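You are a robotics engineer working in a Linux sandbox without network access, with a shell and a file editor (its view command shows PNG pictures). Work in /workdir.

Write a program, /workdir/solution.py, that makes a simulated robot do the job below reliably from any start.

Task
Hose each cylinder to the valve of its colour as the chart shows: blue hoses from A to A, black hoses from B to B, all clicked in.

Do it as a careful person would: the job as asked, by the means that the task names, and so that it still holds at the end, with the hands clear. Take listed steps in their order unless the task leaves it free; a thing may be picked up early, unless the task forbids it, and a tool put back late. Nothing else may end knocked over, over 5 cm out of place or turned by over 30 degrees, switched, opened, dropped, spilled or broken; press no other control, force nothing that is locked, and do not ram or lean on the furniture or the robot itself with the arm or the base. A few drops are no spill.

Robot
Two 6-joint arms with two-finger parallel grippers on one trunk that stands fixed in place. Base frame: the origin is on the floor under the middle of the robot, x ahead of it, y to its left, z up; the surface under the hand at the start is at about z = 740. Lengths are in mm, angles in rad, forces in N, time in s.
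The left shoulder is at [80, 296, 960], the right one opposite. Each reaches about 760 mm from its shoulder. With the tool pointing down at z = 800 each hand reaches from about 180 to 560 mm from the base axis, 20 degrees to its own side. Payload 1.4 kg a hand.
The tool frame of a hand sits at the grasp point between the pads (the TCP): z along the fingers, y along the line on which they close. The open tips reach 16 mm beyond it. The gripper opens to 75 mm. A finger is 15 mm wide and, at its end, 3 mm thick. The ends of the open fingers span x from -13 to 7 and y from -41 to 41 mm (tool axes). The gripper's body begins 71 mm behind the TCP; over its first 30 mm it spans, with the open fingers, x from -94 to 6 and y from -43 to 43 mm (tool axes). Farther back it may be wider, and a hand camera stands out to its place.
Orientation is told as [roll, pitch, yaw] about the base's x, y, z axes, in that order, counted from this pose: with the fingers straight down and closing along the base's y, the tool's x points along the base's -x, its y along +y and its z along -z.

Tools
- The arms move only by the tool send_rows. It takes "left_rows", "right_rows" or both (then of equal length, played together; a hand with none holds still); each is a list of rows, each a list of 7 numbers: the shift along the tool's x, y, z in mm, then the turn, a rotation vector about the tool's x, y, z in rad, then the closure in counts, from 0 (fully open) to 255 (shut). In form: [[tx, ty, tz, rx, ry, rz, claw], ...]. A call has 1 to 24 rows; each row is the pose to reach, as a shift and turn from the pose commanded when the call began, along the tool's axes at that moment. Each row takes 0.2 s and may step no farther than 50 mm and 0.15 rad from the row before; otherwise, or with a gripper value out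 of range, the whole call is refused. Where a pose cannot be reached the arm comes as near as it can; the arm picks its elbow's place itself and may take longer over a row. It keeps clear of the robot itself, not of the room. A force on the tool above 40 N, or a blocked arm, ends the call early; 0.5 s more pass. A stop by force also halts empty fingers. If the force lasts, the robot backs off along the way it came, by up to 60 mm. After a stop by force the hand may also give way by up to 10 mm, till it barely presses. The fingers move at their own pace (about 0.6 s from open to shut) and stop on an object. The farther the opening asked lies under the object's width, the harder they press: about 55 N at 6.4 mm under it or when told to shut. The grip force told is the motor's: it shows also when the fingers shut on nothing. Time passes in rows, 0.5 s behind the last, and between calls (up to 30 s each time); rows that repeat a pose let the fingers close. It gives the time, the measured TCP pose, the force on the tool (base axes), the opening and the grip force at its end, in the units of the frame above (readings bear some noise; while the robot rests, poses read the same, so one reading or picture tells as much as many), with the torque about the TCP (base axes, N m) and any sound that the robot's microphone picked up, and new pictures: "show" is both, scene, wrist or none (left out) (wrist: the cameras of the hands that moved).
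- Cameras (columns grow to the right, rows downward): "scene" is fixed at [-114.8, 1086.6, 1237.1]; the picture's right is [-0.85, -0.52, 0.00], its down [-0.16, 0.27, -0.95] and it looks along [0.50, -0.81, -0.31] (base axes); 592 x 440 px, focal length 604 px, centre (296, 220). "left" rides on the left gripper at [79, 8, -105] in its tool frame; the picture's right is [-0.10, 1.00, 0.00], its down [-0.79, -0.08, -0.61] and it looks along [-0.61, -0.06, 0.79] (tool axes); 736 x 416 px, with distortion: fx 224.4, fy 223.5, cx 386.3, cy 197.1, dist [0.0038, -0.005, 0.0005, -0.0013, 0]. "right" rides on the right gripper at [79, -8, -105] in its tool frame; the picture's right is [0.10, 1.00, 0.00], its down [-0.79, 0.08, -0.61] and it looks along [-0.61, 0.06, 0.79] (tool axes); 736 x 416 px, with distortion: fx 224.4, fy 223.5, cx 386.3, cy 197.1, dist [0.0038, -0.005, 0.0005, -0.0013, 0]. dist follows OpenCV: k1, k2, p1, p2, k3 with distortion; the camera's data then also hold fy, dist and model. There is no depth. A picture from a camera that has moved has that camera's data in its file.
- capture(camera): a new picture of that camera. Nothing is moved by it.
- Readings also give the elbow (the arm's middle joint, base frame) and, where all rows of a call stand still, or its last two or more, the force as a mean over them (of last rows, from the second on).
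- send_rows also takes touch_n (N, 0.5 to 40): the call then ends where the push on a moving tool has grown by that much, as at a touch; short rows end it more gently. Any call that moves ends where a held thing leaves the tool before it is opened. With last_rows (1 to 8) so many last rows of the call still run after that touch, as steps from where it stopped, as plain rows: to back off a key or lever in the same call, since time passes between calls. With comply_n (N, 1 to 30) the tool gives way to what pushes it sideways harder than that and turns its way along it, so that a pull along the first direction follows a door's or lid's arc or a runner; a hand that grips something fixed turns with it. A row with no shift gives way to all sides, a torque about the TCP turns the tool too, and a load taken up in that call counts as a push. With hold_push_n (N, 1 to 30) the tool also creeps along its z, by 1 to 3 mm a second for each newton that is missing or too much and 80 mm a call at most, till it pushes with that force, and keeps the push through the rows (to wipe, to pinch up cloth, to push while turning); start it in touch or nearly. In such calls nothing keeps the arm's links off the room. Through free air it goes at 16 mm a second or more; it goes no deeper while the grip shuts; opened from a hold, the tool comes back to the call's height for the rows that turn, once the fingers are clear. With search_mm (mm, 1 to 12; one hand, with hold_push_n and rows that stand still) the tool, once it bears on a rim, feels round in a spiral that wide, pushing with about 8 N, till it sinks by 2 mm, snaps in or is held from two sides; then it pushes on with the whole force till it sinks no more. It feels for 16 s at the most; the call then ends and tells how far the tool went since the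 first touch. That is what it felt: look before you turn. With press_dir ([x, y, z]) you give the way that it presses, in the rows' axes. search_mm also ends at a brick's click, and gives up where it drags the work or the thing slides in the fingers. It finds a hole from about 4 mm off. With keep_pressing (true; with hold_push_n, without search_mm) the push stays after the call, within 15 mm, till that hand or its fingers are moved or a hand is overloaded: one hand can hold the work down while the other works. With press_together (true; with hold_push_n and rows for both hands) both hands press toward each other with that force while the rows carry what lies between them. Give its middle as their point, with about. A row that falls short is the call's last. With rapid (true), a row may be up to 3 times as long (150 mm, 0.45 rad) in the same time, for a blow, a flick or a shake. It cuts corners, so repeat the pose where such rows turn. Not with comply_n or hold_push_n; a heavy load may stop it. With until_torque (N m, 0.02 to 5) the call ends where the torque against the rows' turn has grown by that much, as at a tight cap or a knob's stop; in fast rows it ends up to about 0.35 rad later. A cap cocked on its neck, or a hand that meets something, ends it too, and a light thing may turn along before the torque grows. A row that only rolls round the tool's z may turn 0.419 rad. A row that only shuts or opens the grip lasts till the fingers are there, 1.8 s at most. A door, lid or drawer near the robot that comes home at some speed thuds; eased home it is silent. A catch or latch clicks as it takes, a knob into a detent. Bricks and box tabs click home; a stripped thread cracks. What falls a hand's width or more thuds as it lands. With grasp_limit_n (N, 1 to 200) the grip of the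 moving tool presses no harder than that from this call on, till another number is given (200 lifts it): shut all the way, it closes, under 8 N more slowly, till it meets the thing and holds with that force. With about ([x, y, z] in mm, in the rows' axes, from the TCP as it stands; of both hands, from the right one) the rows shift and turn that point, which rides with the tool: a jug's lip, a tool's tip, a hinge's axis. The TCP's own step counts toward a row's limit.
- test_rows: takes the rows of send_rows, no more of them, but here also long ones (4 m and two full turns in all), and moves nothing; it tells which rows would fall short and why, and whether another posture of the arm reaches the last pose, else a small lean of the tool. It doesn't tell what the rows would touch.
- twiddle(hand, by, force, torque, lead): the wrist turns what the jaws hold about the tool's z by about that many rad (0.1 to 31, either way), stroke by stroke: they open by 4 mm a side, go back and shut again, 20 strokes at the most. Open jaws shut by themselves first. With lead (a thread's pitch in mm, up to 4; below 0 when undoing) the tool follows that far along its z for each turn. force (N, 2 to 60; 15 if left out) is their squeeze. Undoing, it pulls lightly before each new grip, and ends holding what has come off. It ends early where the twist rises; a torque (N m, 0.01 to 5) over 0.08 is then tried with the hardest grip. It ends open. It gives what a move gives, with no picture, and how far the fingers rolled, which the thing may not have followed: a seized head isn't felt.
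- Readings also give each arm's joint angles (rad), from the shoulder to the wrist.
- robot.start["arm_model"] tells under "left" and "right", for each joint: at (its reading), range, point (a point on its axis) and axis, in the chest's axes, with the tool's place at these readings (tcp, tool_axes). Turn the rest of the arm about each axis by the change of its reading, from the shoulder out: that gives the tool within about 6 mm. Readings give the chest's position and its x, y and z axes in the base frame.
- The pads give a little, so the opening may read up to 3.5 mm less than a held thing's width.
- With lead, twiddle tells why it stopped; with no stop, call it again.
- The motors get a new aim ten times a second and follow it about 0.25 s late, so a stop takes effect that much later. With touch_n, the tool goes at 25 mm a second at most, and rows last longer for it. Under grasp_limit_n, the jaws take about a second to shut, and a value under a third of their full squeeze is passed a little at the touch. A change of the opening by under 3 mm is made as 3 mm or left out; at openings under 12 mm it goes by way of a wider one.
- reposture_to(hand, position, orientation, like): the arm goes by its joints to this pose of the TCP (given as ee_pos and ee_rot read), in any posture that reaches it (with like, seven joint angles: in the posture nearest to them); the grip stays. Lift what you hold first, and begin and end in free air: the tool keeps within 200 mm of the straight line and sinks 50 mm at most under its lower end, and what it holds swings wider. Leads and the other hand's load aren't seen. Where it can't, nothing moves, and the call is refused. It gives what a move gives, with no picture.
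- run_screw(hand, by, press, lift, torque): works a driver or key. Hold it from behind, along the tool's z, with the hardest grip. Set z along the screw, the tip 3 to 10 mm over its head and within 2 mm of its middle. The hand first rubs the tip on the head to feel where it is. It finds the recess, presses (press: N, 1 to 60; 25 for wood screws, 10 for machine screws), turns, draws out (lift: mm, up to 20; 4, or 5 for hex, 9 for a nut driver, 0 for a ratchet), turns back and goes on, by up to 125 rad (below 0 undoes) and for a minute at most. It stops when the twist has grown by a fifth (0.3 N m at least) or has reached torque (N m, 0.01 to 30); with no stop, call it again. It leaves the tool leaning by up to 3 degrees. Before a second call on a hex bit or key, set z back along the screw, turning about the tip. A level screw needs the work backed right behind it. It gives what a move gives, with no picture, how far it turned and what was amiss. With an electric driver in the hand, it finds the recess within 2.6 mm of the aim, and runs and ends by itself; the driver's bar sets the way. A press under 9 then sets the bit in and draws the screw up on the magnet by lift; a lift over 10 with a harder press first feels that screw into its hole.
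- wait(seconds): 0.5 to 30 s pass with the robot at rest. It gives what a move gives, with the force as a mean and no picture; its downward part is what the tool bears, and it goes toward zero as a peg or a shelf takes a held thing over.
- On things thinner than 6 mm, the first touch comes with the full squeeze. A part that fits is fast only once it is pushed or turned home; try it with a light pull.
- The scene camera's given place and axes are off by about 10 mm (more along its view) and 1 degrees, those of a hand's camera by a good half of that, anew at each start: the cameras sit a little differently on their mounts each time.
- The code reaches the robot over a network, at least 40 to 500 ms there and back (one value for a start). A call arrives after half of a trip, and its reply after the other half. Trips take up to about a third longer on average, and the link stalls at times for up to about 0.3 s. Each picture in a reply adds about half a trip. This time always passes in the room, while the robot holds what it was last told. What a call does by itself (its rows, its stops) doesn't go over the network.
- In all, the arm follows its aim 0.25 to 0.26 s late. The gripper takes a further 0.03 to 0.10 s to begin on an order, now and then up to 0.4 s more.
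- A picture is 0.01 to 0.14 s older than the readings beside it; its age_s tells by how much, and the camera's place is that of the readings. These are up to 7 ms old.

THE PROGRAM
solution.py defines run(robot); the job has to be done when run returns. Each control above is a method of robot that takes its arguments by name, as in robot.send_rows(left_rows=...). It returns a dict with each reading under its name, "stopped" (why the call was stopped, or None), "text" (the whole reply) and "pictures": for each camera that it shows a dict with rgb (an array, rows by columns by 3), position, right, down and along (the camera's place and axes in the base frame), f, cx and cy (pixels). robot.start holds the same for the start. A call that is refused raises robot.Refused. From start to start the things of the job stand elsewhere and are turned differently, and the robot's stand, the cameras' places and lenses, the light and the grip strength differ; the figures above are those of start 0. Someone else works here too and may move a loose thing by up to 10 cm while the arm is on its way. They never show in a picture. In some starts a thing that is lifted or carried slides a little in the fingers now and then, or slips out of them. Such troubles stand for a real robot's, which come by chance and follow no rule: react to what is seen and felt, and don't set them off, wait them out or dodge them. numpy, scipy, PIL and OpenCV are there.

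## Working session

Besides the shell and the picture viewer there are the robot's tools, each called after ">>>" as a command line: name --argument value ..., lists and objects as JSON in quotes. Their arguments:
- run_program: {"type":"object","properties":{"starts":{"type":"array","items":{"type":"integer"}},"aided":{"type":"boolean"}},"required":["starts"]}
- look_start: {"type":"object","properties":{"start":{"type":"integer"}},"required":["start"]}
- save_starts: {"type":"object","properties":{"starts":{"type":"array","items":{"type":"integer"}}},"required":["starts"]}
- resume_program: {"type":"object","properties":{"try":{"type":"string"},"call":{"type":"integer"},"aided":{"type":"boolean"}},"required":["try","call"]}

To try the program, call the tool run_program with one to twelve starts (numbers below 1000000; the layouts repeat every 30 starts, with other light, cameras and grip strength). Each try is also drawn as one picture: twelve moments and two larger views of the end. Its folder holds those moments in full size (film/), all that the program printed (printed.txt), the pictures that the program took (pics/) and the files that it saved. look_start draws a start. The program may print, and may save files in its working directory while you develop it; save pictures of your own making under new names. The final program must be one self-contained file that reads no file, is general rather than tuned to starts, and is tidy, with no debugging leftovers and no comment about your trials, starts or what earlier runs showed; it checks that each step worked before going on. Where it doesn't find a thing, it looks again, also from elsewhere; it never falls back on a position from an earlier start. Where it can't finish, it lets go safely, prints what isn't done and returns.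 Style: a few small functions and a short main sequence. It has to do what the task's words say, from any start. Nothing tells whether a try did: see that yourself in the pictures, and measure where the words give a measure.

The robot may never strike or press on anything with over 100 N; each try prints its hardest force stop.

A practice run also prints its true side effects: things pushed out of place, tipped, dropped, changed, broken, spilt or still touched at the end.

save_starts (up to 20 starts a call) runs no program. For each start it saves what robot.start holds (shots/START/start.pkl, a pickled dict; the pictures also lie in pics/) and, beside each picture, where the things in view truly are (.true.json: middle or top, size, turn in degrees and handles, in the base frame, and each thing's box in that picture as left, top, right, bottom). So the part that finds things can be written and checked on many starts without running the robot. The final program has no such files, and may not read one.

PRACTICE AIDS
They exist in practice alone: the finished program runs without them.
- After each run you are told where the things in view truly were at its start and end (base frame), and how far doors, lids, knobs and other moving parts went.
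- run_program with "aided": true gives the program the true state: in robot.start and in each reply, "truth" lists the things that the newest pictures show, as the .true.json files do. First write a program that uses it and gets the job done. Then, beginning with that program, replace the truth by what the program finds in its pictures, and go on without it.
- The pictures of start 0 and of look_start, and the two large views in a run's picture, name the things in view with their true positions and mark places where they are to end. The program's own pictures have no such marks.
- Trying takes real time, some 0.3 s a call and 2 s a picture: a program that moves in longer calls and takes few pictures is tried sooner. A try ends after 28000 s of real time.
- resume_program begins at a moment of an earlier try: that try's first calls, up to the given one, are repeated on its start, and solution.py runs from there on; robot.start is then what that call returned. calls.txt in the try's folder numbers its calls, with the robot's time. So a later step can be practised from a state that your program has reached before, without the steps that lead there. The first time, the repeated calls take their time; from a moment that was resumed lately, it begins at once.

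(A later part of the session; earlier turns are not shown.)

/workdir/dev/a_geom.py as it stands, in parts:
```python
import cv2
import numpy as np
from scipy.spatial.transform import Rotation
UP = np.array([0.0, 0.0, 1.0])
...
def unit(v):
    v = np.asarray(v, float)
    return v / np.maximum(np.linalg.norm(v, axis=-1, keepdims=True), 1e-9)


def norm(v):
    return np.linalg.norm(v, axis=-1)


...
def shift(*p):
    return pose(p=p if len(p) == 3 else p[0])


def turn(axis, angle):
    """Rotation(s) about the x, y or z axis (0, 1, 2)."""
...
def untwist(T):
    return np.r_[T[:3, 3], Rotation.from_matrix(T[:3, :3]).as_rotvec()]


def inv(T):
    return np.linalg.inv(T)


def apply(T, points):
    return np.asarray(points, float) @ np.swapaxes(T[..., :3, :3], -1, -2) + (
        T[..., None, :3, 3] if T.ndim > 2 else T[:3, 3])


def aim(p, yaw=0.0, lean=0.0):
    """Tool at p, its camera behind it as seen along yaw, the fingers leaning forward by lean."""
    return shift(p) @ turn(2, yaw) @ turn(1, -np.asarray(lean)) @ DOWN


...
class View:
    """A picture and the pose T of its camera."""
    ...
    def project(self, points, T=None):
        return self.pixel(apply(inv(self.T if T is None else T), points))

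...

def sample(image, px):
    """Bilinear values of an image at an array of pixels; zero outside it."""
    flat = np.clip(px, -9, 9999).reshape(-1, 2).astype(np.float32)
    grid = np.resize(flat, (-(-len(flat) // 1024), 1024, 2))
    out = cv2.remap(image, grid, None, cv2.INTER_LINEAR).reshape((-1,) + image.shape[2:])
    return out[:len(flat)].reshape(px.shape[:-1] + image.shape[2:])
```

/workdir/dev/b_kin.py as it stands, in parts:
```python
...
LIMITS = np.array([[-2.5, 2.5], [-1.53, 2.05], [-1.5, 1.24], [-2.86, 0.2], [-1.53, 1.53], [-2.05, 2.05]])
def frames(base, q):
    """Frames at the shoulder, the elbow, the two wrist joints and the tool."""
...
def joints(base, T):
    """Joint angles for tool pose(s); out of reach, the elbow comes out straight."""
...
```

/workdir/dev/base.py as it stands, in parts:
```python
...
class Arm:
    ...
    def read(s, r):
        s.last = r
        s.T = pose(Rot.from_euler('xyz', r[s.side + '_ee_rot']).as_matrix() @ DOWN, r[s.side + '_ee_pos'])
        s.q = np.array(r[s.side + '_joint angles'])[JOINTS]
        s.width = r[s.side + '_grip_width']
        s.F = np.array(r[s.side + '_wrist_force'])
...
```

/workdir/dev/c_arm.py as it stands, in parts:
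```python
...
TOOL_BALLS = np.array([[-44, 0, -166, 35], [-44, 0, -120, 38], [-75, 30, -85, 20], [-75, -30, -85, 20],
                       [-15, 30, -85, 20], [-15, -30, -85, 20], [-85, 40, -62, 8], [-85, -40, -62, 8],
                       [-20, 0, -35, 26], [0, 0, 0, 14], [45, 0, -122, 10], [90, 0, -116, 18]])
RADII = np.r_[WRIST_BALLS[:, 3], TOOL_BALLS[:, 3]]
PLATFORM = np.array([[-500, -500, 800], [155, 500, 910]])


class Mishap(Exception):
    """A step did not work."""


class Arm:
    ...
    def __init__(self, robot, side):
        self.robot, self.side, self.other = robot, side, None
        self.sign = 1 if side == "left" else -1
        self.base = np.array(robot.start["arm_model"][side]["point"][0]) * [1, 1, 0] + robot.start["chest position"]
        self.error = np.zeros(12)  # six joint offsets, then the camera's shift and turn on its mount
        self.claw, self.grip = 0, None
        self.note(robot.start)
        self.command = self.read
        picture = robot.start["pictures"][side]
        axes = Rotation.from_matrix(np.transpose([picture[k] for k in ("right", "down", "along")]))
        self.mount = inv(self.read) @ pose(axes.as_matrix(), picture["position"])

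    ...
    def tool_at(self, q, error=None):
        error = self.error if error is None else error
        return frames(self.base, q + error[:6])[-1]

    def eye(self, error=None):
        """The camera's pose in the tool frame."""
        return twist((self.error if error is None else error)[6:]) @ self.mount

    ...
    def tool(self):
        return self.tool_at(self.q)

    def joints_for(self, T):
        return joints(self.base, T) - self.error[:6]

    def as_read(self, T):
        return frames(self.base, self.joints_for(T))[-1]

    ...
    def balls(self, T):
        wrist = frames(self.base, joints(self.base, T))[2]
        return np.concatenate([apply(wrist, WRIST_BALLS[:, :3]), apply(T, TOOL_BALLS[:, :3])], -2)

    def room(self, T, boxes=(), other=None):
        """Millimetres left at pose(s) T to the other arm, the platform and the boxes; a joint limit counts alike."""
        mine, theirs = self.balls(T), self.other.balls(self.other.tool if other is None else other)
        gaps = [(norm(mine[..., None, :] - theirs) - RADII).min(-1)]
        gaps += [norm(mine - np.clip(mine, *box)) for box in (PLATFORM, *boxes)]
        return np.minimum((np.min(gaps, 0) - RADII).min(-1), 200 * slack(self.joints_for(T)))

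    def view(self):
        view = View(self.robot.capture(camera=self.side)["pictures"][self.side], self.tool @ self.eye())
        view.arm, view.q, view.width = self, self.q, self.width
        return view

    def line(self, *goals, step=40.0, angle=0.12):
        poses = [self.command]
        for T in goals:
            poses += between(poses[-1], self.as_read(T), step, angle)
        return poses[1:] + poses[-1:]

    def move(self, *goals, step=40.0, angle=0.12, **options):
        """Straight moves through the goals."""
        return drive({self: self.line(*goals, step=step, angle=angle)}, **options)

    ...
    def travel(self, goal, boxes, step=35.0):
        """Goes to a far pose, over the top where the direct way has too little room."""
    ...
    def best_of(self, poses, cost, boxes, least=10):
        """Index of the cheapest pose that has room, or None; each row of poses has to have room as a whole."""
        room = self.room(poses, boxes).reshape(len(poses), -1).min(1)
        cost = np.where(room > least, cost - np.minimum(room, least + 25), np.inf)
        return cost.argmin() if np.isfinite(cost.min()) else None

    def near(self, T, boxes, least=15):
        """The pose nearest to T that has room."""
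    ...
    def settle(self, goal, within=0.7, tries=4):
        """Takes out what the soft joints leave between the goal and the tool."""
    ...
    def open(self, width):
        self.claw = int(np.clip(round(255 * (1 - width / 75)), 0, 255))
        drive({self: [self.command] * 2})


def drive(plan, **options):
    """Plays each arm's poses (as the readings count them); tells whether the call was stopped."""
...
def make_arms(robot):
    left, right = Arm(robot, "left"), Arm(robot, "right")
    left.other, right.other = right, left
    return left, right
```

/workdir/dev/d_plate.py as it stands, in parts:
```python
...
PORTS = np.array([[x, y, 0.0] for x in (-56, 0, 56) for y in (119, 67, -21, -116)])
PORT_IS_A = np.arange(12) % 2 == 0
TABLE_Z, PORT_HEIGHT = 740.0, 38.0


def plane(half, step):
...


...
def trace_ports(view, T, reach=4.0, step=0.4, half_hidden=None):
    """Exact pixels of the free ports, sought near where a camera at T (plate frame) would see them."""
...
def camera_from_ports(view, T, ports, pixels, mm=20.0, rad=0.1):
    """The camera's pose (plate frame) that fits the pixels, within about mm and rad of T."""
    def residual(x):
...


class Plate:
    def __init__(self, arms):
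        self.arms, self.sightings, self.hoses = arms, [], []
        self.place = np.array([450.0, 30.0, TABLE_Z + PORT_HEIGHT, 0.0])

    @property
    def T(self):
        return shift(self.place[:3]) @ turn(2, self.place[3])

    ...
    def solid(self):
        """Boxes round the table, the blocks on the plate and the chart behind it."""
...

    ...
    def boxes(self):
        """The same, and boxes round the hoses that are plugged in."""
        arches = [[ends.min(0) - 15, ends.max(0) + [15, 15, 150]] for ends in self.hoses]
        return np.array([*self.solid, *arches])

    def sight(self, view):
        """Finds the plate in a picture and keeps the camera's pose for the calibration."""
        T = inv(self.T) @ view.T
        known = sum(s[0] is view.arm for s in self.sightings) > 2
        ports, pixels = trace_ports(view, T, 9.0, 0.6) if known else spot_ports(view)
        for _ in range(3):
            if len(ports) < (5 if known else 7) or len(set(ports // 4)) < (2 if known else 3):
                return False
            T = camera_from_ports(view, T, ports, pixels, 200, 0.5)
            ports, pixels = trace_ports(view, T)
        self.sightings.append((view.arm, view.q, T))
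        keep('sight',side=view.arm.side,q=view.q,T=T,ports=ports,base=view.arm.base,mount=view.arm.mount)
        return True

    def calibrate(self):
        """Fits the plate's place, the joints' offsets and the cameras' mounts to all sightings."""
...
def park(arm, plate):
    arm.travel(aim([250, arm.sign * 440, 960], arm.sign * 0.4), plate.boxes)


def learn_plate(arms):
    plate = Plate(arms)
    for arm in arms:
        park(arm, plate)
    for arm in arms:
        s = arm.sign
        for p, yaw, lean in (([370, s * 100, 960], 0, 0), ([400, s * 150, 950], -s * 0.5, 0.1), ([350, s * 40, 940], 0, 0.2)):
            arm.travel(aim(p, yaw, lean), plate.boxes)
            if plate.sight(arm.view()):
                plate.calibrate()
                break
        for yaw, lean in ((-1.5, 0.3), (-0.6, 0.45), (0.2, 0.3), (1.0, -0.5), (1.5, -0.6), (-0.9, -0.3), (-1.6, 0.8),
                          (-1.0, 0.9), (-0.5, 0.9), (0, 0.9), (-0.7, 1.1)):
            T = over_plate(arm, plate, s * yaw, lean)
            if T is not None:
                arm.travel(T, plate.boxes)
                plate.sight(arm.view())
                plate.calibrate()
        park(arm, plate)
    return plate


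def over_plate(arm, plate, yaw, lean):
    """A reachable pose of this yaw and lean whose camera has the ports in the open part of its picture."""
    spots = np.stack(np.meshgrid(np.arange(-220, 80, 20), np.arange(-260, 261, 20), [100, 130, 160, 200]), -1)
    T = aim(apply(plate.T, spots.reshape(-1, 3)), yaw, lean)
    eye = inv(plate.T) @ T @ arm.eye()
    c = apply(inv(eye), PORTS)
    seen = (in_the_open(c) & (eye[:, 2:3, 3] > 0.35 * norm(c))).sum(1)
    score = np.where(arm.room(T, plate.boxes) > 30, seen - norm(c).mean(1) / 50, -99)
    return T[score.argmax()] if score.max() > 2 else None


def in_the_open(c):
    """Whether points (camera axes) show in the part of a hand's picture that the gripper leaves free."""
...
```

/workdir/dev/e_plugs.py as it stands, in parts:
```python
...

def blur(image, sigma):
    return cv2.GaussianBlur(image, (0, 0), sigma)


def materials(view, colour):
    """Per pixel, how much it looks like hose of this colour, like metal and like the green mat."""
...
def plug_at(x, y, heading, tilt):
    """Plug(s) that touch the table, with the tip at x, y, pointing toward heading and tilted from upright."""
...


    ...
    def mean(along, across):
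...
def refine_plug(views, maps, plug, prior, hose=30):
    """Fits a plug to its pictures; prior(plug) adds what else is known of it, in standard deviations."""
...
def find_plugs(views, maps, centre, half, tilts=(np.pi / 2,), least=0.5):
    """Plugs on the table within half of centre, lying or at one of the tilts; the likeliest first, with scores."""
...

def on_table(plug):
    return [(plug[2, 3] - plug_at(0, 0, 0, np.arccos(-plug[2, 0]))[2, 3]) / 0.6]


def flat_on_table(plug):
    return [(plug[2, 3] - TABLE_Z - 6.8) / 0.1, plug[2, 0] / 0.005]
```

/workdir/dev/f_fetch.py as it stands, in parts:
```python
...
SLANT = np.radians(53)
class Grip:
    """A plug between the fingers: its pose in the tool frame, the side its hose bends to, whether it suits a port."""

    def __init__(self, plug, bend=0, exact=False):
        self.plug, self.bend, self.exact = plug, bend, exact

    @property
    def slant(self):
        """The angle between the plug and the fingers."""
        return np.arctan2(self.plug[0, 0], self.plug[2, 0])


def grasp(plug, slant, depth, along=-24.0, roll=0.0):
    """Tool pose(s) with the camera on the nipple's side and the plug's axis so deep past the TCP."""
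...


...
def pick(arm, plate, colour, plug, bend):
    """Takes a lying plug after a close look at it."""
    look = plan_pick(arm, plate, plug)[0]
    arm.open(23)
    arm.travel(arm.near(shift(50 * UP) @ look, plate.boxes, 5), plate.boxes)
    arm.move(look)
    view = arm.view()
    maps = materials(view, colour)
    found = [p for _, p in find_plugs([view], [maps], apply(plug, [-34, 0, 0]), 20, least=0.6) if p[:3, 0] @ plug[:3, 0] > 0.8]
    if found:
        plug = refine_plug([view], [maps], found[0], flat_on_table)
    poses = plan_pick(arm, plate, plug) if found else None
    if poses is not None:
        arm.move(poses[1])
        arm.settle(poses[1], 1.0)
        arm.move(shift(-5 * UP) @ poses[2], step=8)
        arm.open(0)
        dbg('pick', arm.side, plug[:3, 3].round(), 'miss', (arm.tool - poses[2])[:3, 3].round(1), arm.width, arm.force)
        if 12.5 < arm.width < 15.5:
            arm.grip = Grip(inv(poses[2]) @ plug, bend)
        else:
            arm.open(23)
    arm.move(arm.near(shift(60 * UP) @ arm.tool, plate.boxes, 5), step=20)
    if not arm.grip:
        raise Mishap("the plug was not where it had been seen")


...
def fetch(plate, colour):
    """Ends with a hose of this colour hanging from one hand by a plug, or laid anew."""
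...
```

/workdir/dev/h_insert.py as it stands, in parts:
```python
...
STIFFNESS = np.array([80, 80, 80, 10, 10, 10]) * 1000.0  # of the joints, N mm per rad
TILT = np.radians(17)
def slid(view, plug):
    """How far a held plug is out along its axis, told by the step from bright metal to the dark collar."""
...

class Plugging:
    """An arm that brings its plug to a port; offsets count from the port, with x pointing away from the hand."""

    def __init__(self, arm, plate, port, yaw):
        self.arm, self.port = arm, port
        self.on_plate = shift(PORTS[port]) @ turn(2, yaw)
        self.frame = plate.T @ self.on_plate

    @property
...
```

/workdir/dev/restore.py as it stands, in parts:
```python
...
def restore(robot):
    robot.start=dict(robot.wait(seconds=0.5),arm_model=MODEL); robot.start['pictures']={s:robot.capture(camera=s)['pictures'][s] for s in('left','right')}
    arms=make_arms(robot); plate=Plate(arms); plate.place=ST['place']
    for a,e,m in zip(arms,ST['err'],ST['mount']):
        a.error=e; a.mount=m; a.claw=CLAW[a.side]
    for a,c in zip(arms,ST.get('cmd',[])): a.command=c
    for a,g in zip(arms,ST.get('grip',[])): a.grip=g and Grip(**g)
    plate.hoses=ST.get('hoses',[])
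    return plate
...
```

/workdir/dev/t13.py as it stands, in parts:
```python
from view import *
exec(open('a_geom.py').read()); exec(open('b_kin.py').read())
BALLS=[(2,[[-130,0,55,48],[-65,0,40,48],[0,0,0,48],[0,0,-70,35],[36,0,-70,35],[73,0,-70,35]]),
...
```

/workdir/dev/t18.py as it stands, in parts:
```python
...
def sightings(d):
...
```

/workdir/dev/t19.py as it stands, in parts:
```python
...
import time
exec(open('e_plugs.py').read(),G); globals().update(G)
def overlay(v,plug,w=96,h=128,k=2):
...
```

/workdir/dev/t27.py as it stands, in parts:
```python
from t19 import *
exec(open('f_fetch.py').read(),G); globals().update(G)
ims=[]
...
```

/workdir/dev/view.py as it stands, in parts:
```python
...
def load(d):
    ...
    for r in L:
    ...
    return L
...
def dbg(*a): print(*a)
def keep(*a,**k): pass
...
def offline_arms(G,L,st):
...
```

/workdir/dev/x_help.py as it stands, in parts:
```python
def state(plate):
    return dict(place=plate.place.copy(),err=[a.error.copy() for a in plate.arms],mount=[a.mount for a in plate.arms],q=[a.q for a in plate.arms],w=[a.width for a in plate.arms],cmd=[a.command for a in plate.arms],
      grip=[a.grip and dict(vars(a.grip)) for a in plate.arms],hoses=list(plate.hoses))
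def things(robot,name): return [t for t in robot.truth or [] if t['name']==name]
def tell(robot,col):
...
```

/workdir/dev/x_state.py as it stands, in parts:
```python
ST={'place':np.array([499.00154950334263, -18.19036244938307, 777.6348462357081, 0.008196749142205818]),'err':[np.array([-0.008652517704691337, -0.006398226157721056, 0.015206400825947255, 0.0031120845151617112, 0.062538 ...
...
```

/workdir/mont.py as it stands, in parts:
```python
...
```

```bash
cd /workdir/dev; python3 - <<'EOF'
s=open('c_arm.py').read()
s=s.replace("self.claw, self.grip = 0, None","self.claw, self.grip, self.middle = 0, None, 0.0")
s=s.replace("PLATFORM = np.array([[-500, -500, 800], [155, 500, 910]])","TRUNK = np.array([[[-500, -500, 800], [155, 500, 910]], [[20, -356, 900], [135, 356, 1010]]])")
s=s.replace("for box in (PLATFORM, *boxes)]","for box in (*TRUNK, *boxes)]").replace("the other arm, the platform and the boxes","the other arm, the trunk and the boxes")
s=s.replace('''        view = View(self.robot.capture(camera=self.side)["pictures"][self.side], self.tool @ self.eye())
        view.arm, view.q, view.width = self, self.q, self.width
        return view
''','''        return View(self.robot.capture(camera=self.side)["pictures"][self.side], self.tool @ self.eye())

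    def find_middle(self, views):
        """Where along the tool's y the camera sees the middle between the open fingers, dark in all its pictures."""
        still = np.log(np.percentile([view.rgb.max(-1) for view in views], 85, 0) + 5).astype(np.float32)
        y, z = np.meshgrid(np.arange(36, 52, 0.25), np.arange(-4, 12))
        left, right = (np.diff(sample(still, views[0].project(np.dstack([0 * y + 7, s * y, z]), self.eye()))).argmax(1)
                       for s in (1, -1))
        self.middle = np.clip(np.mean(left - right) / 8, -2.5, 2.5)
''')
open('c_arm.py','w').write(s)

s=open('d_plate.py').read()
s=s.replace('''PORT_IS_A = np.arange(12) % 2 == 0
''','''PORT_IS_A = np.arange(12) % 2 == 0
PATCHES = np.array([[[x, y, 0.0] for x in (-56, 0, 56)] for y in (93, -68)])  # colours of the valves, of the cylinders
''')
s=s.replace("self.arms, self.sightings, self.hoses = arms, [], []","self.arms, self.sightings, self.colours, self.hoses = arms, [], [], []")
s=s.replace('''        arches = [[ends.min(0) - 15, ends.max(0) + [15, 15, 150]] for ends in self.hoses]
        return np.array([*self.solid, *arches])

    def sight(self, view):
        """Finds the plate in a picture and keeps the camera's pose for the calibration."""
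        T = inv(self.T) @ view.T
        known = sum(s[0] is view.arm for s in self.sightings) > 2
''','''        arches = [apply(self.T, arch(hose)) for hose in self.hoses]
        return np.array([*self.solid, *([points.min(0) - 12, points.max(0) + 12] for points in arches)])

    def sight(self, arm, view):
        """Finds the plate in a picture; keeps the camera's pose for the calibration, and the blocks' colours."""
        T = inv(self.T) @ view.T
        known = sum(s[0] is arm for s in self.sightings) > 2
''')
s=s.replace('''        self.sightings.append((view.arm, view.q, T))
        keep('sight',side=view.arm.side,q=view.q,T=T,ports=ports,base=view.arm.base,mount=view.arm.mount)
        return True
''','''        self.sightings.append((arm, arm.q, T))
        rgb = sample(blur(view.rgb, 1.0), view.project(PATCHES, T)) + 5
        self.colours.append(np.where(in_the_open(apply(inv(T), PATCHES))[..., None], unit(rgb), np.nan))
        self.calibrate()
        return True

    def wanted(self):
        """The hoses of the chart, each as its port on a valve and its port on the cylinder of the same colour."""
        valves, cylinders = np.nanmedian(self.colours, 0)
        dbg('colours', valves.round(2).tolist(), cylinders.round(2).tolist())
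        rows = min(permutations(range(3)), key=lambda rows: norm(valves - cylinders[list(rows)]).sum())
        if not norm(valves - cylinders[list(rows)]).max() < 0.25:
            raise Mishap("the colours of the valves and the cylinders could not be matched")
        return [(4 * valve + b, 4 * cylinder + 2 + b) for valve, cylinder in enumerate(rows) for b in (0, 1)]
''')
s=s.replace('''class Plate:''','''def arch(hose):
    """Points of a hose that joins two ports, in the plate's frame."""
    a, b = PORTS[list(hose)]
    t = np.linspace(0, np.pi, 40)[:, None]
    return (a + b) / 2 + np.cos(t) * (a - b) / 2 + (205 - 0.4 * norm(a - b)) * np.sin(t).clip(0) ** 0.7 * UP


class Plate:''')
a=s.index('def learn_plate'); b=s.index('def over_plate')
s=s[:a]+'''def learn_plate(arms):
    """Each hand looks at the plate from many sides: that places the plate and calibrates the arm."""
    plate = Plate(arms)
    for arm in arms:
        park(arm, plate)
    for arm in arms:
        s, views = arm.sign, []
        for p, yaw, lean in (([370, s * 100, 960], 0, 0), ([400, s * 150, 950], -s * 0.5, 0.1), ([350, s * 40, 940], 0, 0.2),
                             ([300, s * 100, 990], 0, 0), ([450, s * 100, 990], 0, 0.1)):
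            arm.travel(aim(p, yaw, lean), plate.boxes)
            views.append(arm.view())
            if plate.sight(arm, views[-1]):
                break
        else:
            raise Mishap("the " + arm.side + " hand did not see the plate")
        for yaw, lean in ((-1.5, 0.3), (-0.6, 0.45), (0.2, 0.3), (1.0, -0.5), (1.5, -0.6), (-0.9, -0.3), (-1.6, 0.8),
                          (-1.0, 0.9), (-0.5, 0.9), (0, 0.9), (-0.7, 1.1)):
            T = over_plate(arm, plate, s * yaw, lean)
            if T is not None:
                arm.travel(T, plate.boxes)
                views.append(arm.view())
                plate.sight(arm, views[-1])
        arm.find_middle(views)
        park(arm, plate)
    return plate


'''+s[b:]
s=s.replace('''    arm.travel(aim([250, arm.sign * 440, 960], arm.sign * 0.4), plate.boxes)
''','''    goal = aim([250, arm.sign * 440, 960], arm.sign * 0.4)
    if norm(arm.tool[:3, 3] - goal[:3, 3]) > 40:
        arm.travel(goal, plate.boxes)
''')
open('d_plate.py','w').write(s)

s=open('a_geom.py').read()
s=s.replace("import cv2\n","from itertools import permutations\n\nimport cv2\n",1)
s=s.replace('''def sample(image, px):''','''def blur(image, sigma):
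    return cv2.GaussianBlur(image, (0, 0), sigma)


def sample(image, px):''')
open('a_geom.py','w').write(s)
s=open('e_plugs.py').read()
s=s.replace('''def blur(image, sigma):
    return cv2.GaussianBlur(image, (0, 0), sigma)


''','')
s=s.replace('''def on_table(plug):
    return [(plug[2, 3] - plug_at(0, 0, 0, np.arccos(-plug[2, 0]))[2, 3]) / 0.6]


''','')
open('e_plugs.py','w').write(s)

s=open('f_fetch.py').read()
s=s.replace('''    """A plug between the fingers: its pose in the tool frame, the side its hose bends to, whether it suits a port."""

    def __init__(self, plug, bend=0, exact=False):
        self.plug, self.bend, self.exact = plug, bend, exact
''','''    """A plug between the fingers: its pose in the tool frame, and the side to which its hose bends."""

    def __init__(self, arm, plug, bend):
        self.plug, self.bend = plug, bend
        self.plug[1, 3] = arm.middle
''')
s=s.replace("arm.grip = Grip(inv(poses[2]) @ plug, bend)","arm.grip = Grip(arm, inv(poses[2]) @ plug, bend)")
open('f_fetch.py','w').write(s)
EOF
cat > g_take.py <<'EOF'


# ---------------------------------------------------------------- getting both ends into the hands

STANDING_TILT = np.radians(11)  # of the free plug, whose top the hose draws toward the holding hand


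def stand(arm, plate):
    """Stands the free plug of the held hose on its nipple in front of the plate; tells about where it is."""
    s, side = arm.sign, -arm.sign * arm.grip.bend
    spot = np.array([plate.place[0] - 150 - 30 * side, 0, TABLE_Z])

    def holding(y, z):
        return aim(spot + [62 * side, s * y, z], -s * np.pi / 2, arm.grip.slant)
    if s * arm.tool[1, 3] > 150:
        arm.travel(arm.near(holding(300 + max(0, s * plate.place[1]), 200), plate.boxes), plate.boxes, 25)
    arm.travel(arm.near(holding(30, 165), plate.boxes, 0), plate.boxes, 15)
    arm.robot.wait(seconds=1.5)
    arm.move(holding(30, 90), holding(50, 60), step=8)
    return spot


def find_standing(arm, plate, colour, spot):
    """Measures the plug that stands near a spot from three sides."""
    arm.open(75)
    views = []
    for yaw in (-0.55, 0.55, 0):
        T = shift(spot) @ turn(2, yaw - arm.sign * np.pi / 2) @ aim([-75, 0, 125], 0, 0.3)
        arm.travel(arm.near(T, plate.boxes, 8), plate.boxes)
        keep('look',st=state(plate),side=arm.side,what='stand',spot=spot) #dbg
        views.append(arm.view())
    maps = [materials(view, colour) for view in views]
    found = find_plugs(views, maps, spot, 45, np.radians([5, 15, 25, 35]), 0.55)
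    dbg('  standing', [(round(f[0], 2), f[1][:3, 3].round().tolist()) for f in found[:3]]); tell(arm.robot, colour)
    if not found:
        raise Mishap("the free plug was not seen")

    def prior(plug):
        lifted = plug[2, 3] - plug_at(0, 0, 0, np.arccos(-plug[2, 0]))[2, 3]
        return [lifted / 0.6, (arm.sign * plug[1, 0] - STANDING_TILT) / 0.01]
    return refine_plug(views, maps, refine_plug(views, maps, found[0][1], prior, 40), prior, 40)


def take(arm, plate, colour, spot):
    """Grips the standing plug from the side."""
    plug = find_standing(arm, plate, colour, spot)
    at = grasp(plug, SLANT - 0.05, 12, roll=np.arange(0, 6.28, 0.1))
    poses = np.stack([at @ shift(15, 0, -35), at], 1)
    best = arm.best_of(poses, 100 * norm(at[:, :2, 1] - [arm.sign, 0]), plate.solid, 0)
    if best is None:
        raise Mishap("the free plug is out of reach")
    before, at = poses[best]
    arm.open(32)
    arm.travel(before, plate.solid, 25)
    arm.settle(before, 1.5)
    arm.move(at, step=8)
    arm.settle(at, 1.5, 2)
    plug = inv(arm.tool) @ plug
    arm.open(0)
    dbg('take', arm.side, (arm.tool @ plug)[:3, 3].round(1), 'axis', (arm.tool @ plug)[:3, 0], 'miss', untwist(inv(at) @ arm.tool).round(2), arm.width)
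    if not 11.3 < arm.width < 16.5:
        let_go(arm)
        raise Mishap("the fingers missed the free plug")
    arm.grip = Grip(arm, plug, -arm.other.grip.bend)


def let_go(arm):
    arm.grip = None
    arm.open(28)
    arm.move(arm.tool @ shift(0, 0, -25), shift(60 * UP) @ arm.tool @ shift(0, 0, -25), step=15)


def put_down(arm, plate):
    """Lays the held hose on the table beside the plate."""
    heading = -arm.sign * np.pi / 2
    down = grasp(plug_at(300, plate.place[1] * 0.6 + arm.sign * 290, heading, np.pi / 2), arm.grip.slant, 11, -19)
    arm.travel(arm.near(shift(200 * UP) @ down, plate.boxes, 5), plate.boxes, 20)
    arm.move(shift(0, arm.sign * 50, 50) @ down, shift(4 * UP) @ down, step=15)
    let_go(arm)
EOF
python3 - <<'EOF'
s=open('/workdir/dev/h_insert.py').read()
s=s[:s.index('class Plugging')]+'''def at_port(port, yaw):
    return shift(PORTS[port]) @ turn(2, yaw)


def holding_at(grip, tilt, offset):
    """The tool's pose (port frame) that has the plug's tip at an offset, the plug tilted with its top forward."""
    T = aim([0, 0, 0], 0, grip.slant - tilt)
    return shift(offset - apply(T, grip.plug[:3, 3])) @ T


class Plugging:
    """An arm that brings its plug to a port; offsets count from the port, with x pointing away from the hand."""

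    def __init__(self, arm, plate, port, yaw):
        self.arm, self.port, self.on_plate = arm, port, at_port(port, yaw)
        self.frame, self.clicked = plate.T @ self.on_plate, False

    @property
    def tip(self):
        return (inv(self.frame) @ self.arm.tool @ self.arm.grip.plug)[:3, 3]

    def pose(self, tilt, offset):
        return self.frame @ holding_at(self.arm.grip, tilt, offset)

    def aims(self, tilt, offset, force=(0, 0, 0)):
        """What the soft joints have to be told so that they hold this pose while the tip exerts this force."""
        q = self.arm.joints_for(self.pose(tilt, offset))
        work = (self.arm.tool_at(q + 1e-4 * np.eye(7, 6)) @ self.arm.grip.plug)[:, :3, 3] @ self.frame[:3, :3] @ force
        return q + (work[:6] - work[6]) / 1e-4 / STIFFNESS

    def play(self, aims):
        drive({self.arm: list(frames(self.arm.base, np.array(aims))[-1])})
        self.clicked |= "snap" in self.arm.reply["text"]

    def ease(self, goal, rows=3, shake=0):
        """Goes to these aims, then shakes the friction out of the joints."""
        start = joints(self.arm.base, self.arm.command)
        rows = max(rows, int(norm(goal - start) / 0.08) + 1)
        dither = np.linspace(0.010, 0.003, shake) * (-1) ** np.arange(shake)
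        self.play([*np.linspace(start, goal, rows + 1)[1:], *(goal + dither[:, None]), goal])

    def look(self):
        """Corrects where the port is taken to be, and the plug in the fingers; tells whether the port was seen."""
        view, grip = self.arm.view(), self.arm.grip
        grip.plug = grip.plug @ shift(slid(view, self.arm.tool @ grip.plug), 0, 0)
        T = self.on_plate @ inv(self.frame) @ view.T
        for reach in (8.0, 3.0):
            ports, pixels = trace_ports(view, T, reach, half_hidden=self.port)
            if len(ports):
                T = camera_from_ports(view, T, ports, pixels, 2, 0.015)
        self.frame = view.T @ inv(T) @ self.on_plate
        self.ports=ports; keep('hover', side=self.arm.side, frame=self.frame, T=view.T, plug=self.arm.tool @ grip.plug) #dbg
        return self.port in ports

    def seat(self, aside):
        """Sets the tilted nipple down beyond the hole and draws it back till it drops in; tells whether it did."""
        self.ease(self.aims(TILT, [12, aside, 2]))
        self.ease(self.aims(TILT, [12, aside, 0], -4 * UP))
        self.look()
        top, pull, stalls = self.tip[2], 3.0, 0
        log = [str(self.tip.round(1))] #dbg
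        for _ in range(12):
            last = self.tip
            way = unit([-max(last[0], 3), 1.5 * (aside - last[1]), 0])
            self.ease(self.aims(TILT, last + 1.5 * way, pull * way - 4 * UP), 1)
            self.look()
            moved = norm((self.tip - last)[:2])
            log.append('%.1f:%s%s' % (pull, self.tip.round(1), '' if self.port in self.ports else '?')) #dbg
            stalls = stalls + 1 if moved < 0.5 and self.tip[0] < 5 else 0
            pull += 0.5 * (moved < 1.5)
            if stalls and self.tip[2] < top - 0.8 or stalls > 1 and pull > 4.2 or pull > 6 or self.tip[0] < -6:
                break
        self.ease(self.aims(0.03, self.tip - 2 * UP, -8 * UP), 5, 4)
        dbg('drag', self.arm.side, self.ports, *log, 'upright %.1f' % (top - self.tip[2]))
        return self.tip[2] < top - 2.7

    def snap(self):
        """Pushes the seated plug home; it latches only when it is quite upright, so the tilt is varied."""
        for tilt in np.radians([1.7, 5.5, -2, 9, -5.5]):
            if tilt != np.radians(1.7):
                self.ease(self.aims(tilt, self.tip - UP, -8 * UP), 2, 2)
            tip = self.tip
            self.play([self.aims(tilt, tip - 2 * UP, -push * UP) for push in (12, 16, 19, 22, 24, 26, 21, 15, 8)])
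            dbg('pulse', self.arm.side, round(np.degrees(tilt), 1), tip.round(1), self.tip.round(1), self.arm.force, self.clicked)
            if self.clicked:
                break
        return self.clicked

    def unload(self):
        self.ease(self.aims(self.arm.grip.slant - np.arccos(-self.arm.tool[2, 2]), self.tip + 3 * UP))

    def lift(self):
        self.unload()
        self.ease(self.aims(0.1, self.tip * [1, 1, 0] + 16 * UP), 3, 2)

    def find_hole(self):
        for aside in (0, 0, 1.2, -1.2):
            if self.seat(aside):
                return
            self.lift()
        raise Mishap("the " + self.arm.side + " plug did not find its hole")


def crowding(arm, plate, port, hoses):
    """For several yaws of the hand at a port: what speaks against each, alone and with each of the hoses in place."""
    offsets = np.radians(np.arange(-50, 51, 5))
    yaws = offsets - arm.sign * np.pi / 2
    grip = Grip(arm, inv(grasp(np.eye(4), SLANT, 12)), 0)
    ways = [(-0.05, [0, 0, -10])] + [(TILT, [x, 0, z]) for x in (12, -20) for z in (0, 35, 70, 105, 165)]
    poses = at_port(port, yaws)[:, None] @ np.array([holding_at(grip, *way) for way in ways])
    balls = apply(poses, TOOL_BALLS[:, :3])

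    def overlap(balls, radii, points, margin):
        gaps = norm(balls[..., None, :] - points).min(-1) - radii
        return np.maximum(margin - gaps, 0).reshape(len(yaws), -1).max(1) ** 2
    blocks = np.array([[x, y, -17.0 - 8 * (y < -145)] for x in (-56, 0, 56) for y in range(-185, 180, 10)])
    room = arm.room(plate.T @ poses, plate.solid[2:], shift(0, -arm.sign * 2000, 0)).min(1)
    alone = overlap(balls[:, 0, -1], 18, blocks, 20) + 5 * np.maximum(25 - room, 0) ** 2 + 30 * offsets ** 2
    return yaws, alone, {hose: overlap(balls, TOOL_BALLS[:, 3], arch(hose), 18) for hose in hoses}


def plan(plate, hoses):
    """Orders the hoses, and yaws the hands for each, so that they keep clear of those plugged before."""
    ends = {port: crowding(arm, plate, port, hoses) for hose in hoses for arm, port in zip(plate.arms, hose)}

    def best_yaw(port, before):
        yaws, alone, with_hose = ends[port]
        cost = alone + sum(with_hose[hose] for hose in before)
        return cost.min(), yaws[cost.argmin()]

    def steps(order):
        return np.array([[best_yaw(port, order[:k]) for port in hose] for k, hose in enumerate(order)])
    order = min(permutations(hoses), key=lambda order: steps(order)[..., 0].sum())
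    dbg('plan', order, steps(order)[..., 0].round().tolist(), np.degrees(steps(order)[..., 1]).round().tolist())
    return list(zip(order, steps(order)[..., 1]))


def plug_in(plate, hose, yaws):
    """Brings both held plugs to their ports; none is pushed home before both sit in their holes."""
    ends = [Plugging(arm, plate, port, yaw) for arm, port, yaw in zip(plate.arms, hose, yaws)]
    height = 165 if plate.hoses else 40

    def raised(arm):
        return shift(0, arm.sign * 15, max(0, plate.place[2] + height + 20 - arm.tool[2, 3])) @ arm.tool
    drive({end.arm: end.arm.line(raised(end.arm), step=25) for end in ends})
    for z in (height, 12):
        drive({end.arm: end.arm.line(end.pose(TILT, [12, 0, z]), step=25, angle=0.08) for end in ends})
    keep('over', st=state(plate)) #dbg
    for end in ends:
        if not end.look():
            dbg('PORT NOT SEEN', end.arm.side, end.ports)
    for end in ends:
        end.find_hole()
    for end in ends:
        for _ in range(3):
            if end.snap():
                break
            end.lift()
            end.find_hole()
        end.unload()
    plate.hoses.append(hose)
    for end in ends:
        let_go(end.arm)
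    drive({arm: arm.line(raised(arm)) for arm in plate.arms})
    return all(end.clicked for end in ends)
'''
open('/workdir/dev/h_insert.py','w').write(s)
EOF
cat > i_main.py <<'EOF'


# ---------------------------------------------------------------- the job

def connect(plate, hose, yaws):
    """Fits one hose, going on from whatever the hands hold after a mishap; tells whether it clicked in."""
    colour, misses = "blue" if PORT_IS_A[hose[0]] else "black", 0
    for _ in range(14):
        holders = [arm for arm in plate.arms if arm.grip]
        keep('step', st=state(plate)); dbg('STEP', hose, colour, [a.side for a in holders]) #dbg
        try:
            if len(holders) == 2:
                return plug_in(plate, hose, yaws)
            if not holders:
                misses = 0
                fetch(plate, colour)
            elif misses < 3:
                misses += 1
                park(holders[0].other, plate)
                take(holders[0].other, plate, colour, stand(holders[0], plate))
            else:
                park(holders[0].other, plate)
                put_down(holders[0], plate)
        except Mishap as mishap:
            print("Trying again:", mishap)
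            dbg('MISHAP', mishap)
            if len(holders) == 2: raise #dbg
    raise Mishap("a " + colour + " hose could not be fitted")


def run(robot):
    plate = learn_plate(make_arms(robot))
    keep('cal', st=state(plate)); dbg('plate', plate.place, plate.rms, len(plate.sightings), [a.middle for a in plate.arms]) #dbg
    for hose, yaws in plan(plate, plate.wanted()):
        ok = connect(plate, hose, yaws)
        dbg('DONE', hose, ok)
        if robot.t > TLIMIT: break #dbg
    for arm in plate.arms:
        park(arm, plate)
EOF
python3 - <<'EOF'
s=open('/workdir/dev/x_help.py').read()
s=s[:s.index('STIFF=')]
s=s.replace("hoses=list(plate.hoses))","hoses=list(plate.hoses),middle=[a.middle for a in plate.arms],colours=np.nanmedian(plate.colours,0))")
open('/workdir/dev/x_help.py','w').write(s+'TLIMIT=1e9\n')
s=open('/workdir/dev/restore.py').read()
s=s.replace("a.grip=g and Grip(**g)","a.grip=g and Grip(a,**g)").replace("    for a,c in zip(arms,ST.get('cmd'","    for a,m in zip(arms,ST['middle']): a.middle=m\n    plate.colours=[ST['colours']]; plate.rms=0\n    for a,c in zip(arms,ST.get('cmd'").replace("plate.hoses=ST.get('hoses',[])","plate.hoses=[tuple(h) for h in ST['hoses']]")
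open('/workdir/dev/restore.py','w').write(s)
EOF
cat > t34.py <<'EOF'
from view import *
import time
G={'dbg':dbg,'keep':keep}
for f in 'a_geom b_kin c_arm d_plate e_plugs f_fetch g_take h_insert'.split(): exec(open(f+'.py').read(),G)
globals().update(G)
L=load('034_start39'); st=[r for r in L if r.get('tag')=='cal'][0]['st']
arms=offline_arms(G,L,st); plate=Plate(arms)
for a in arms: a.error=np.zeros(12)
hoses=[(4*v+b,4*c+2+b) for v,c in enumerate((2,0,1)) for b in (0,1)]
for x,y in ((390,-85),(390,135),(455,25),(520,-85),(520,135)):
    plate.place=np.array([x,y,778,0.]); t=time.time(); print(x,y); plan(plate,hoses)
    far=lambda a:shift(0,-a.sign*2000,0)
    for a in arms:
        s=a.sign; o=[]
        for side in(1,-1):
            spot=np.array([x-150-30*side,0,740.])
            H=np.array([aim(spot+[62*side,s*yy,z],-s*np.pi/2,SLANT) for yy,z in((30,165),(30,90),(50,60))])
            T=np.array([aim(spot+[0,s*10,28],-s*np.pi/2+d,0.68) for d in(-.3,0,.3)])
            o+=['hold',a.room(H,plate.solid,far(a)).round(),'take',a.room(T,plate.solid,far(a)).round()]
        if y<0 : print('   ',a.side,*o)
print(time.time()-t)
EOF
python3 t34.py
```

```text
390 -85
plan ((5, 3), (0, 10), (9, 7), (8, 6), (1, 11), (4, 2)) [[0.0, 0.0], [2.0, 0.0], [147.0, 73.0], [0.0, 1388.0], [996.0, 23.0], [224.0, 1058.0]] [[-90.0, 90.0], [-105.0, 85.0], [-55.0, 95.0], [-90.0, 95.0], [-100.0, 65.0], [-115.0, 100.0]]
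    left hold [  1. -48. -48.] take [-48. -48. -48.] hold [-17. -48. -48.] take [-12. -36. -48.]
    right hold [  0. -48. -48.] take [-48. -48. -48.] hold [-17. -48. -48.] take [-48. -36. -12.]
390 135
plan ((5, 3), (0, 10), (9, 7), (8, 6), (1, 11), (4, 2)) [[0.0, 1.0], [0.0, 8.0], [158.0, 4.0], [0.0, 1388.0], [911.0, 19.0], [504.0, 1058.0]] [[-90.0, 100.0], [-85.0, 60.0], [-65.0, 110.0], [-85.0, 95.0], [-95.0, 60.0], [-75.0, 100.0]]
455 25
plan ((5, 3), (0, 10), (9, 7), (8, 6), (1, 11), (4, 2)) [[0.0, 0.0], [0.0, 2.0], [124.0, 23.0], [0.0, 1388.0], [911.0, 19.0], [470.0, 717.0]] [[-90.0, 90.0], [-90.0, 75.0], [-55.0, 65.0], [-85.0, 95.0], [-95.0, 60.0], [-95.0, 85.0]]
520 -85
plan ((5, 3), (0, 10), (9, 7), (8, 6), (1, 11), (4, 2)) [[8.0, 0.0], [0.0, 20.0], [7791.0, 19.0], [7667.0, 1531.0], [442.0, 19.0], [416.0, 717.0]] [[-60.0, 90.0], [-90.0, 55.0], [-55.0, 60.0], [-90.0, 85.0], [-40.0, 60.0], [-45.0, 85.0]]
    left hold [84. 53. 33.] take [14. 14. -0.] hold [33. -0. -3.] take [14. 14. 14.]
    right hold [84. 47. 28.] take [-0. 14. 14.] hold [32.  0. -3.] take [14. 14.  6.]
520 135
plan ((5, 3), (0, 10), (9, 7), (8, 6), (1, 11), (4, 2)) [[1.0, 0.0], [1.0, 7667.0], [124.0, 19.0], [8.0, 9055.0], [844.0, 7686.0], [416.0, 8207.0]] [[-80.0, 90.0], [-85.0, 85.0], [-55.0, 60.0], [-60.0, 95.0], [-60.0, 60.0], [-45.0, 40.0]]
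0.3924384117126465
```

```bash
cd /workdir/dev; ls ../shots | tr '\n' ' '; python3 - <<'EOF'
import json,glob
o=[]
for s in range(30):
    f=glob.glob(f'/workdir/shots/{s}/pics/*scene.true.json')
    if f:
        T=json.load(open(f[0])); T=T['things'] if isinstance(T,dict) and 'things' in T else T
        if s==0: print({t['name'] for t in T})
        p=[t for t in T if 'plate' in t['name'] or 'panel' in t['name'] or 'board' in t['name']]
        if p: o.append('%d:%s'%(s,[round(v) for v in p[0].get('centre',p[0].get('top'))[:2]]))
print(*o)
EOF
cat >> t34.py <<'EOF'
plate.place=np.array([390,25,778,0.]); a=arms[0]
T=aim([210,50,800],-np.pi/2,SLANT); print(a.balls(T).round()[:8], a.joints_for(T), a.other.balls(far(a)).round()[:6])
plate.place=np.array([455,25,778,0.])
order=[(9,7),(8,6),(5,3),(4,2),(0,10),(1,11)]
for k,h in enumerate(order):
    for a,p in zip(arms,h):
        y,al,w=crowding(a,plate,p,hoses); c=al+sum(w[x] for x in order[:k]); i=c.argmin(); print(h,a.side,round(np.degrees(y[i])),al[i].round(),[w[x][i].round() for x in order[:k]])
EOF
python3 t34.py | tail -28
```

```text
0 1 10 11 12 13 14 15 16 17 18 19 2 20 21 22 23 24 25 26 27 28 29 3 4 5 6 7 8 9 {'blue air hose', 'blue hose plug', 'black air hose', 'black hose plug'}

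520 135
plan ((5, 3), (0, 10), (9, 7), (8, 6), (1, 11), (4, 2)) [[1.0, 0.0], [1.0, 7667.0], [124.0, 19.0], [8.0, 9055.0], [844.0, 7686.0], [416.0, 8207.0]] [[-80.0, 90.0], [-85.0, 85.0], [-55.0, 60.0], [-60.0, 95.0], [-60.0, 60.0], [-45.0, 40.0]]
0.41263437271118164
[[ 78. 283. 942.]
 [120. 243. 975.]
 [174. 191. 990.]
 [208. 158. 938.]
 [227. 140. 963.]
 [247. 121. 988.]
 [210. 156. 935.]
 [210. 119. 907.]] [-0.763  0.142  1.02  -1.905 -0.615 -0.561] [[  25. -869.  605.]
 [  29. -804.  620.]
 [  33. -740.  660.]
 [  33. -740.  730.]
 [  35. -704.  730.]
 [  38. -667.  730.]]
(9, 7) left -90 0.0 []
(9, 7) right 90 0.0 []
(8, 6) left -85 0.0 [np.float64(0.0)]
(8, 6) right 85 0.0 [np.float64(627.0)]
(5, 3) left -65 6.0 [np.float64(0.0), np.float64(1038.0)]
(5, 3) right 90 0.0 [np.float64(0.0), np.float64(0.0)]
(4, 2) left -65 6.0 [np.float64(0.0), np.float64(129.0), np.float64(0.0)]
(4, 2) right 85 0.0 [np.float64(1.0), np.float64(0.0), np.float64(627.0)]
(0, 10) left -105 2.0 [np.float64(0.0), np.float64(0.0), np.float64(0.0), np.float64(239.0)]
(0, 10) right 70 6.0 [np.float64(876.0), np.float64(213.0), np.float64(0.0), np.float64(0.0)]
(1, 11) left -95 0.0 [np.float64(0.0), np.float64(0.0), np.float64(132.0), np.float64(1167.0), np.float64(779.0)]
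(1, 11) right 60 8.0 [np.float64(11.0), np.float64(0.0), np.float64(0.0), np.float64(0.0), np.float64(0.0)]
```

```bash
cd /workdir/dev; python3 - <<'EOF'
s=open('c_arm.py').read()
a=s.index('# Balls'); b=s.index('class Mishap')
s=s[:a]+'''# Balls (x, y, z, radius) that cover an arm, in the frames of the elbow, the wrist and the tool.
ELBOW_BALLS = np.array([[115, 0, 0, 48], [185, 0, 0, 48]])
WRIST_BALLS = np.array([[0, 0, 0, 48], [0, 0, -70, 35], [36, 0, -70, 35], [73, 0, -70, 35]])
TOOL_BALLS = np.array([[-44, 0, -166, 35], [-44, 0, -120, 38], [-75, 30, -85, 20], [-75, -30, -85, 20],
                       [-15, 30, -85, 20], [-15, -30, -85, 20], [-85, 40, -62, 8], [-85, -40, -62, 8],
                       [-20, 0, -35, 26], [0, 0, 0, 14], [45, 0, -122, 10], [90, 0, -116, 18]])
RADII = np.r_[ELBOW_BALLS, WRIST_BALLS, TOOL_BALLS][:, 3]
TRUNK = np.array([[[-500, -500, 800], [155, 500, 910]], [[20, 250, 900], [125, 345, 1010]], [[20, -345, 900], [125, -250, 1010]]])


'''+s[b:]
s=s.replace('''        wrist = frames(self.base, joints(self.base, T))[2]
        return np.concatenate([apply(wrist, WRIST_BALLS[:, :3]), apply(T, TOOL_BALLS[:, :3])], -2)''','''        elbow, wrist = frames(self.base, joints(self.base, T))[1:3]
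        return np.concatenate([apply(elbow, ELBOW_BALLS[:, :3]), apply(wrist, WRIST_BALLS[:, :3]), apply(T, TOOL_BALLS[:, :3])], -2)''')
s=s.replace("return frames(self.base, self.joints_for(T))[-1]","return frames(self.base, np.clip(self.joints_for(T), *LIMITS.T))[-1]")
open('c_arm.py','w').write(s)
s=open('h_insert.py').read()
a=s.index('    def overlap('); b=s.index('def plan(')
s=s[:a]+'''    def overlap(balls, radii, points, margin):
        """The deepest overlap, squared; high points of a hose give way easily and count less."""
        gaps = norm(balls[..., None, :] - points) - np.reshape(radii, (-1, 1))
        return (np.maximum(margin - gaps, 0) ** 2 * (50 / np.maximum(points[:, 2], 50)) ** 1.5).reshape(len(yaws), -1).max(1)
    blocks = np.array([[x, y, -17.0 - 8 * (y < -145)] for x in (-56, 0, 56) for y in range(-185, 180, 10)])
    room = arm.room(plate.T @ poses[:, [0, 1, 3]], plate.solid[2:], shift(0, -arm.sign * 2000, 0)).min(1)
    alone = overlap(balls[:, 0, -1:], 18, blocks, 20) + np.maximum(30 - room, 0) ** 2 + 30 * offsets ** 2
    return yaws, alone, {hose: overlap(balls, TOOL_BALLS[:, 3], arch(hose), 18) for hose in hoses}


'''+s[b:]
open('h_insert.py','w').write(s)
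s=open('t34.py').read()
s=s[:s.index("plate.place=np.array([390,25")]+'''
for x,y,i,port in((520,-85,0,8),(520,-85,0,9),(520,135,1,10),(520,135,1,11),(520,135,1,2)):
    plate.place=np.array([x,y,778,0.]); a=arms[i]; g=Grip(a,inv(grasp(np.eye(4),SLANT,12)),0)
    for yaw in(90,70,50,30):
        P=plate.T@at_port(port,np.radians(-a.sign*yaw))@np.array([holding_at(g,*w) for w in[(-0.05,[0,0,-10]),(TILT,[12,0,0]),(TILT,[12,0,80]),(TILT,[12,0,165])]])
        print((a.joints_for(P)[:,2]).round(2),end=' ')
    print(x,y,port)
'''
open('t34.py','w').write(s)
EOF
python3 t34.py; grep -l -i "place\|plate" t1[0-9].py t[1-9].py
```

```text
390 -85
plan ((5, 3), (0, 10), (9, 7), (8, 6), (1, 11), (4, 2)) [[0.0, 0.0], [0.0, 0.0], [39.0, 10.0], [0.0, 421.0], [157.0, 10.0], [58.0, 204.0]] [[-90.0, 90.0], [-90.0, 85.0], [-55.0, 65.0], [-90.0, 95.0], [-40.0, 65.0], [-115.0, 85.0]]
    left hold [85. 53. 33.] take [ 1.  5. -6.] hold [35.  3.  3.] take [14. 14. 14.]
    right hold [85. 47. 28.] take [-6.  5.  1.] hold [35.  3.  3.] take [14. 14.  6.]
390 135
plan ((5, 3), (8, 6), (1, 11), (0, 10), (9, 7), (4, 2)) [[0.0, 0.0], [0.0, 91.0], [4.0, 0.0], [1.0, 247.0], [299.0, 11.0], [118.0, 167.0]] [[-90.0, 90.0], [-85.0, 120.0], [-70.0, 90.0], [-80.0, 75.0], [-55.0, 65.0], [-50.0, 40.0]]
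455 25
plan ((5, 3), (8, 6), (0, 10), (1, 11), (9, 7), (4, 2)) [[0.0, 0.0], [0.0, 91.0], [0.0, 51.0], [156.0, 0.0], [299.0, 11.0], [66.0, 167.0]] [[-90.0, 90.0], [-90.0, 120.0], [-90.0, 65.0], [-40.0, 90.0], [-55.0, 65.0], [-105.0, 40.0]]
520 -85
plan ((5, 3), (0, 10), (9, 7), (8, 6), (1, 11), (4, 2)) [[0.0, 0.0], [0.0, 1.0], [195.0, 10.0], [4.0, 421.0], [156.0, 10.0], [75.0, 167.0]] [[-90.0, 90.0], [-90.0, 80.0], [-40.0, 65.0], [-70.0, 95.0], [-40.0, 65.0], [-100.0, 40.0]]
    left hold [120.  53.  33.] take [14. 14. 14.] hold [128.  70.  40.] take [14. 14. 14.]
    right hold [114.  47.  28.] take [14. 14. 14.] hold [128.  70.  40.] take [14. 14.  6.]
520 135
plan ((5, 3), (8, 6), (1, 11), (9, 7), (4, 2), (0, 10)) [[0.0, 0.0], [1.0, 2041.0], [4.0, 46.0], [271.0, 11.0], [15.0, 167.0], [15.0, 2147.0]] [[-90.0, 90.0], [-80.0, 120.0], [-70.0, 40.0], [-55.0, 65.0], [-50.0, 40.0], [-50.0, 125.0]]
0.38872504234313965
[-0.93 -1.57 -1.57 -1.57] [-0.38 -1.03 -1.52 -1.57] [-0.14 -0.81 -1.04 -1.57] [-0.06 -0.74 -0.94 -1.57] 520 -85 8
[-1.04 -1.57 -1.57 -1.57] [-0.49 -1.57 -1.57 -1.57] [-0.27 -1.1  -1.57 -1.57] [-0.21 -1.03 -1.44 -1.57] 520 -85 9
[-1.57 -1.57 -1.57 -1.57] [-0.85 -1.57 -1.57 -1.57] [-0.63 -1.57 -1.57 -1.57] [-0.62 -1.57 -1.57 -1.57] 520 135 10
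[-1.05 -1.57 -1.57 -1.57] [-0.49 -1.57 -1.57 -1.57] [-0.27 -1.11 -1.57 -1.57] [-0.21 -1.04 -1.48 -1.57] 520 135 11
[-0.4  -1.03 -1.52 -1.57] [-0.14 -0.8  -1.02 -1.57] [-0.05 -0.72 -0.92 -1.57] [-0.09 -0.75 -0.96 -1.57] 520 135 2
t15.py
t18.py
t19.py
t3.py
t6.py
t7.py
```

```bash
cd /workdir/dev; cat > t35.py <<'EOF'
from view import *
import json
G={'dbg':dbg,'keep':keep}
for f in 'a_geom b_kin c_arm d_plate'.split(): exec(open(f+'.py').read(),G)
globals().update(G)
o=[]
for s in range(30):
    S=pickle.load(open(f'/workdir/shots/{s}/start.pkl','rb')); p=S['pictures']['scene']
    v=View(p,pose(np.transpose([p[k] for k in('right','down','along')]),p['position']))
    T=json.load(open(glob.glob(f'/workdir/shots/{s}/pics/*scene.true.json')[0])); T=T['things'] if isinstance(T,dict) else T
    # correct the scene camera by the true plugs
    P=[t for t in T if 'plug' in t['name']]; px=np.array([[(t['box'][0]+t['box'][2])/2,(t['box'][1]+t['box'][3])/2] for t in P]); d=np.median(px-0.5-v.project(np.array([t['centre'] for t in P])),0)
    g=plane(250,2.0)+[450,30,778]; top=sample(v.rgb,v.project(g)+d)
    red=(top[...,0]>1.8*top[...,1])&(top[...,0]>90)
    n,lab,st,c=cv2.connectedComponentsWithStats(np.uint8(red)); C=[g[int(y),int(x)][:2] for (x,y),a in zip(c[1:],st[1:,4]) if a>40]
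    C=[c for c in C]; 
    o.append('%d:%s'%(s,[c.astype(int).tolist() for c in sorted(C,key=lambda c:c[0])[:2]]))
print(*o,sep='  ')
EOF
python3 t35.py
```

```text
Traceback (most recent call last):
  File "/workdir/dev/t35.py", line 12, in <module>
    P=[t for t in T if 'plug' in t['name']]; px=np.array([[(t['box'][0]+t['box'][2])/2,(t['box'][1]+t['box'][3])/2] for t in P]); d=np.median(px-0.5-v.project(np.array([t['centre'] for t in P])),0)
                                                            ~^^^^^^^
KeyError: 'box'
```

```bash
cd /workdir/dev; K=$(python3 -c "
import json,glob
T=json.load(open(glob.glob('/workdir/shots/0/pics/*scene.true.json')[0])); T=T['things'] if isinstance(T,dict) else T
print([k for k in T[1] if 'box' in k][0])"); sed -i "s/t\['box'\]/t['$K']/g" t35.py; python3 t35.py
```

```text
Traceback (most recent call last):
  File "/workdir/dev/t35.py", line 12, in <module>
    P=[t for t in T if 'plug' in t['name']]; px=np.array([[(t['box'][0]+t['box'][2])/2,(t['box'][1]+t['box'][3])/2] for t in P]); d=np.median(px-0.5-v.project(np.array([t['centre'] for t in P])),0)
                                                            ~^^^^^^^
KeyError: 'box'
```

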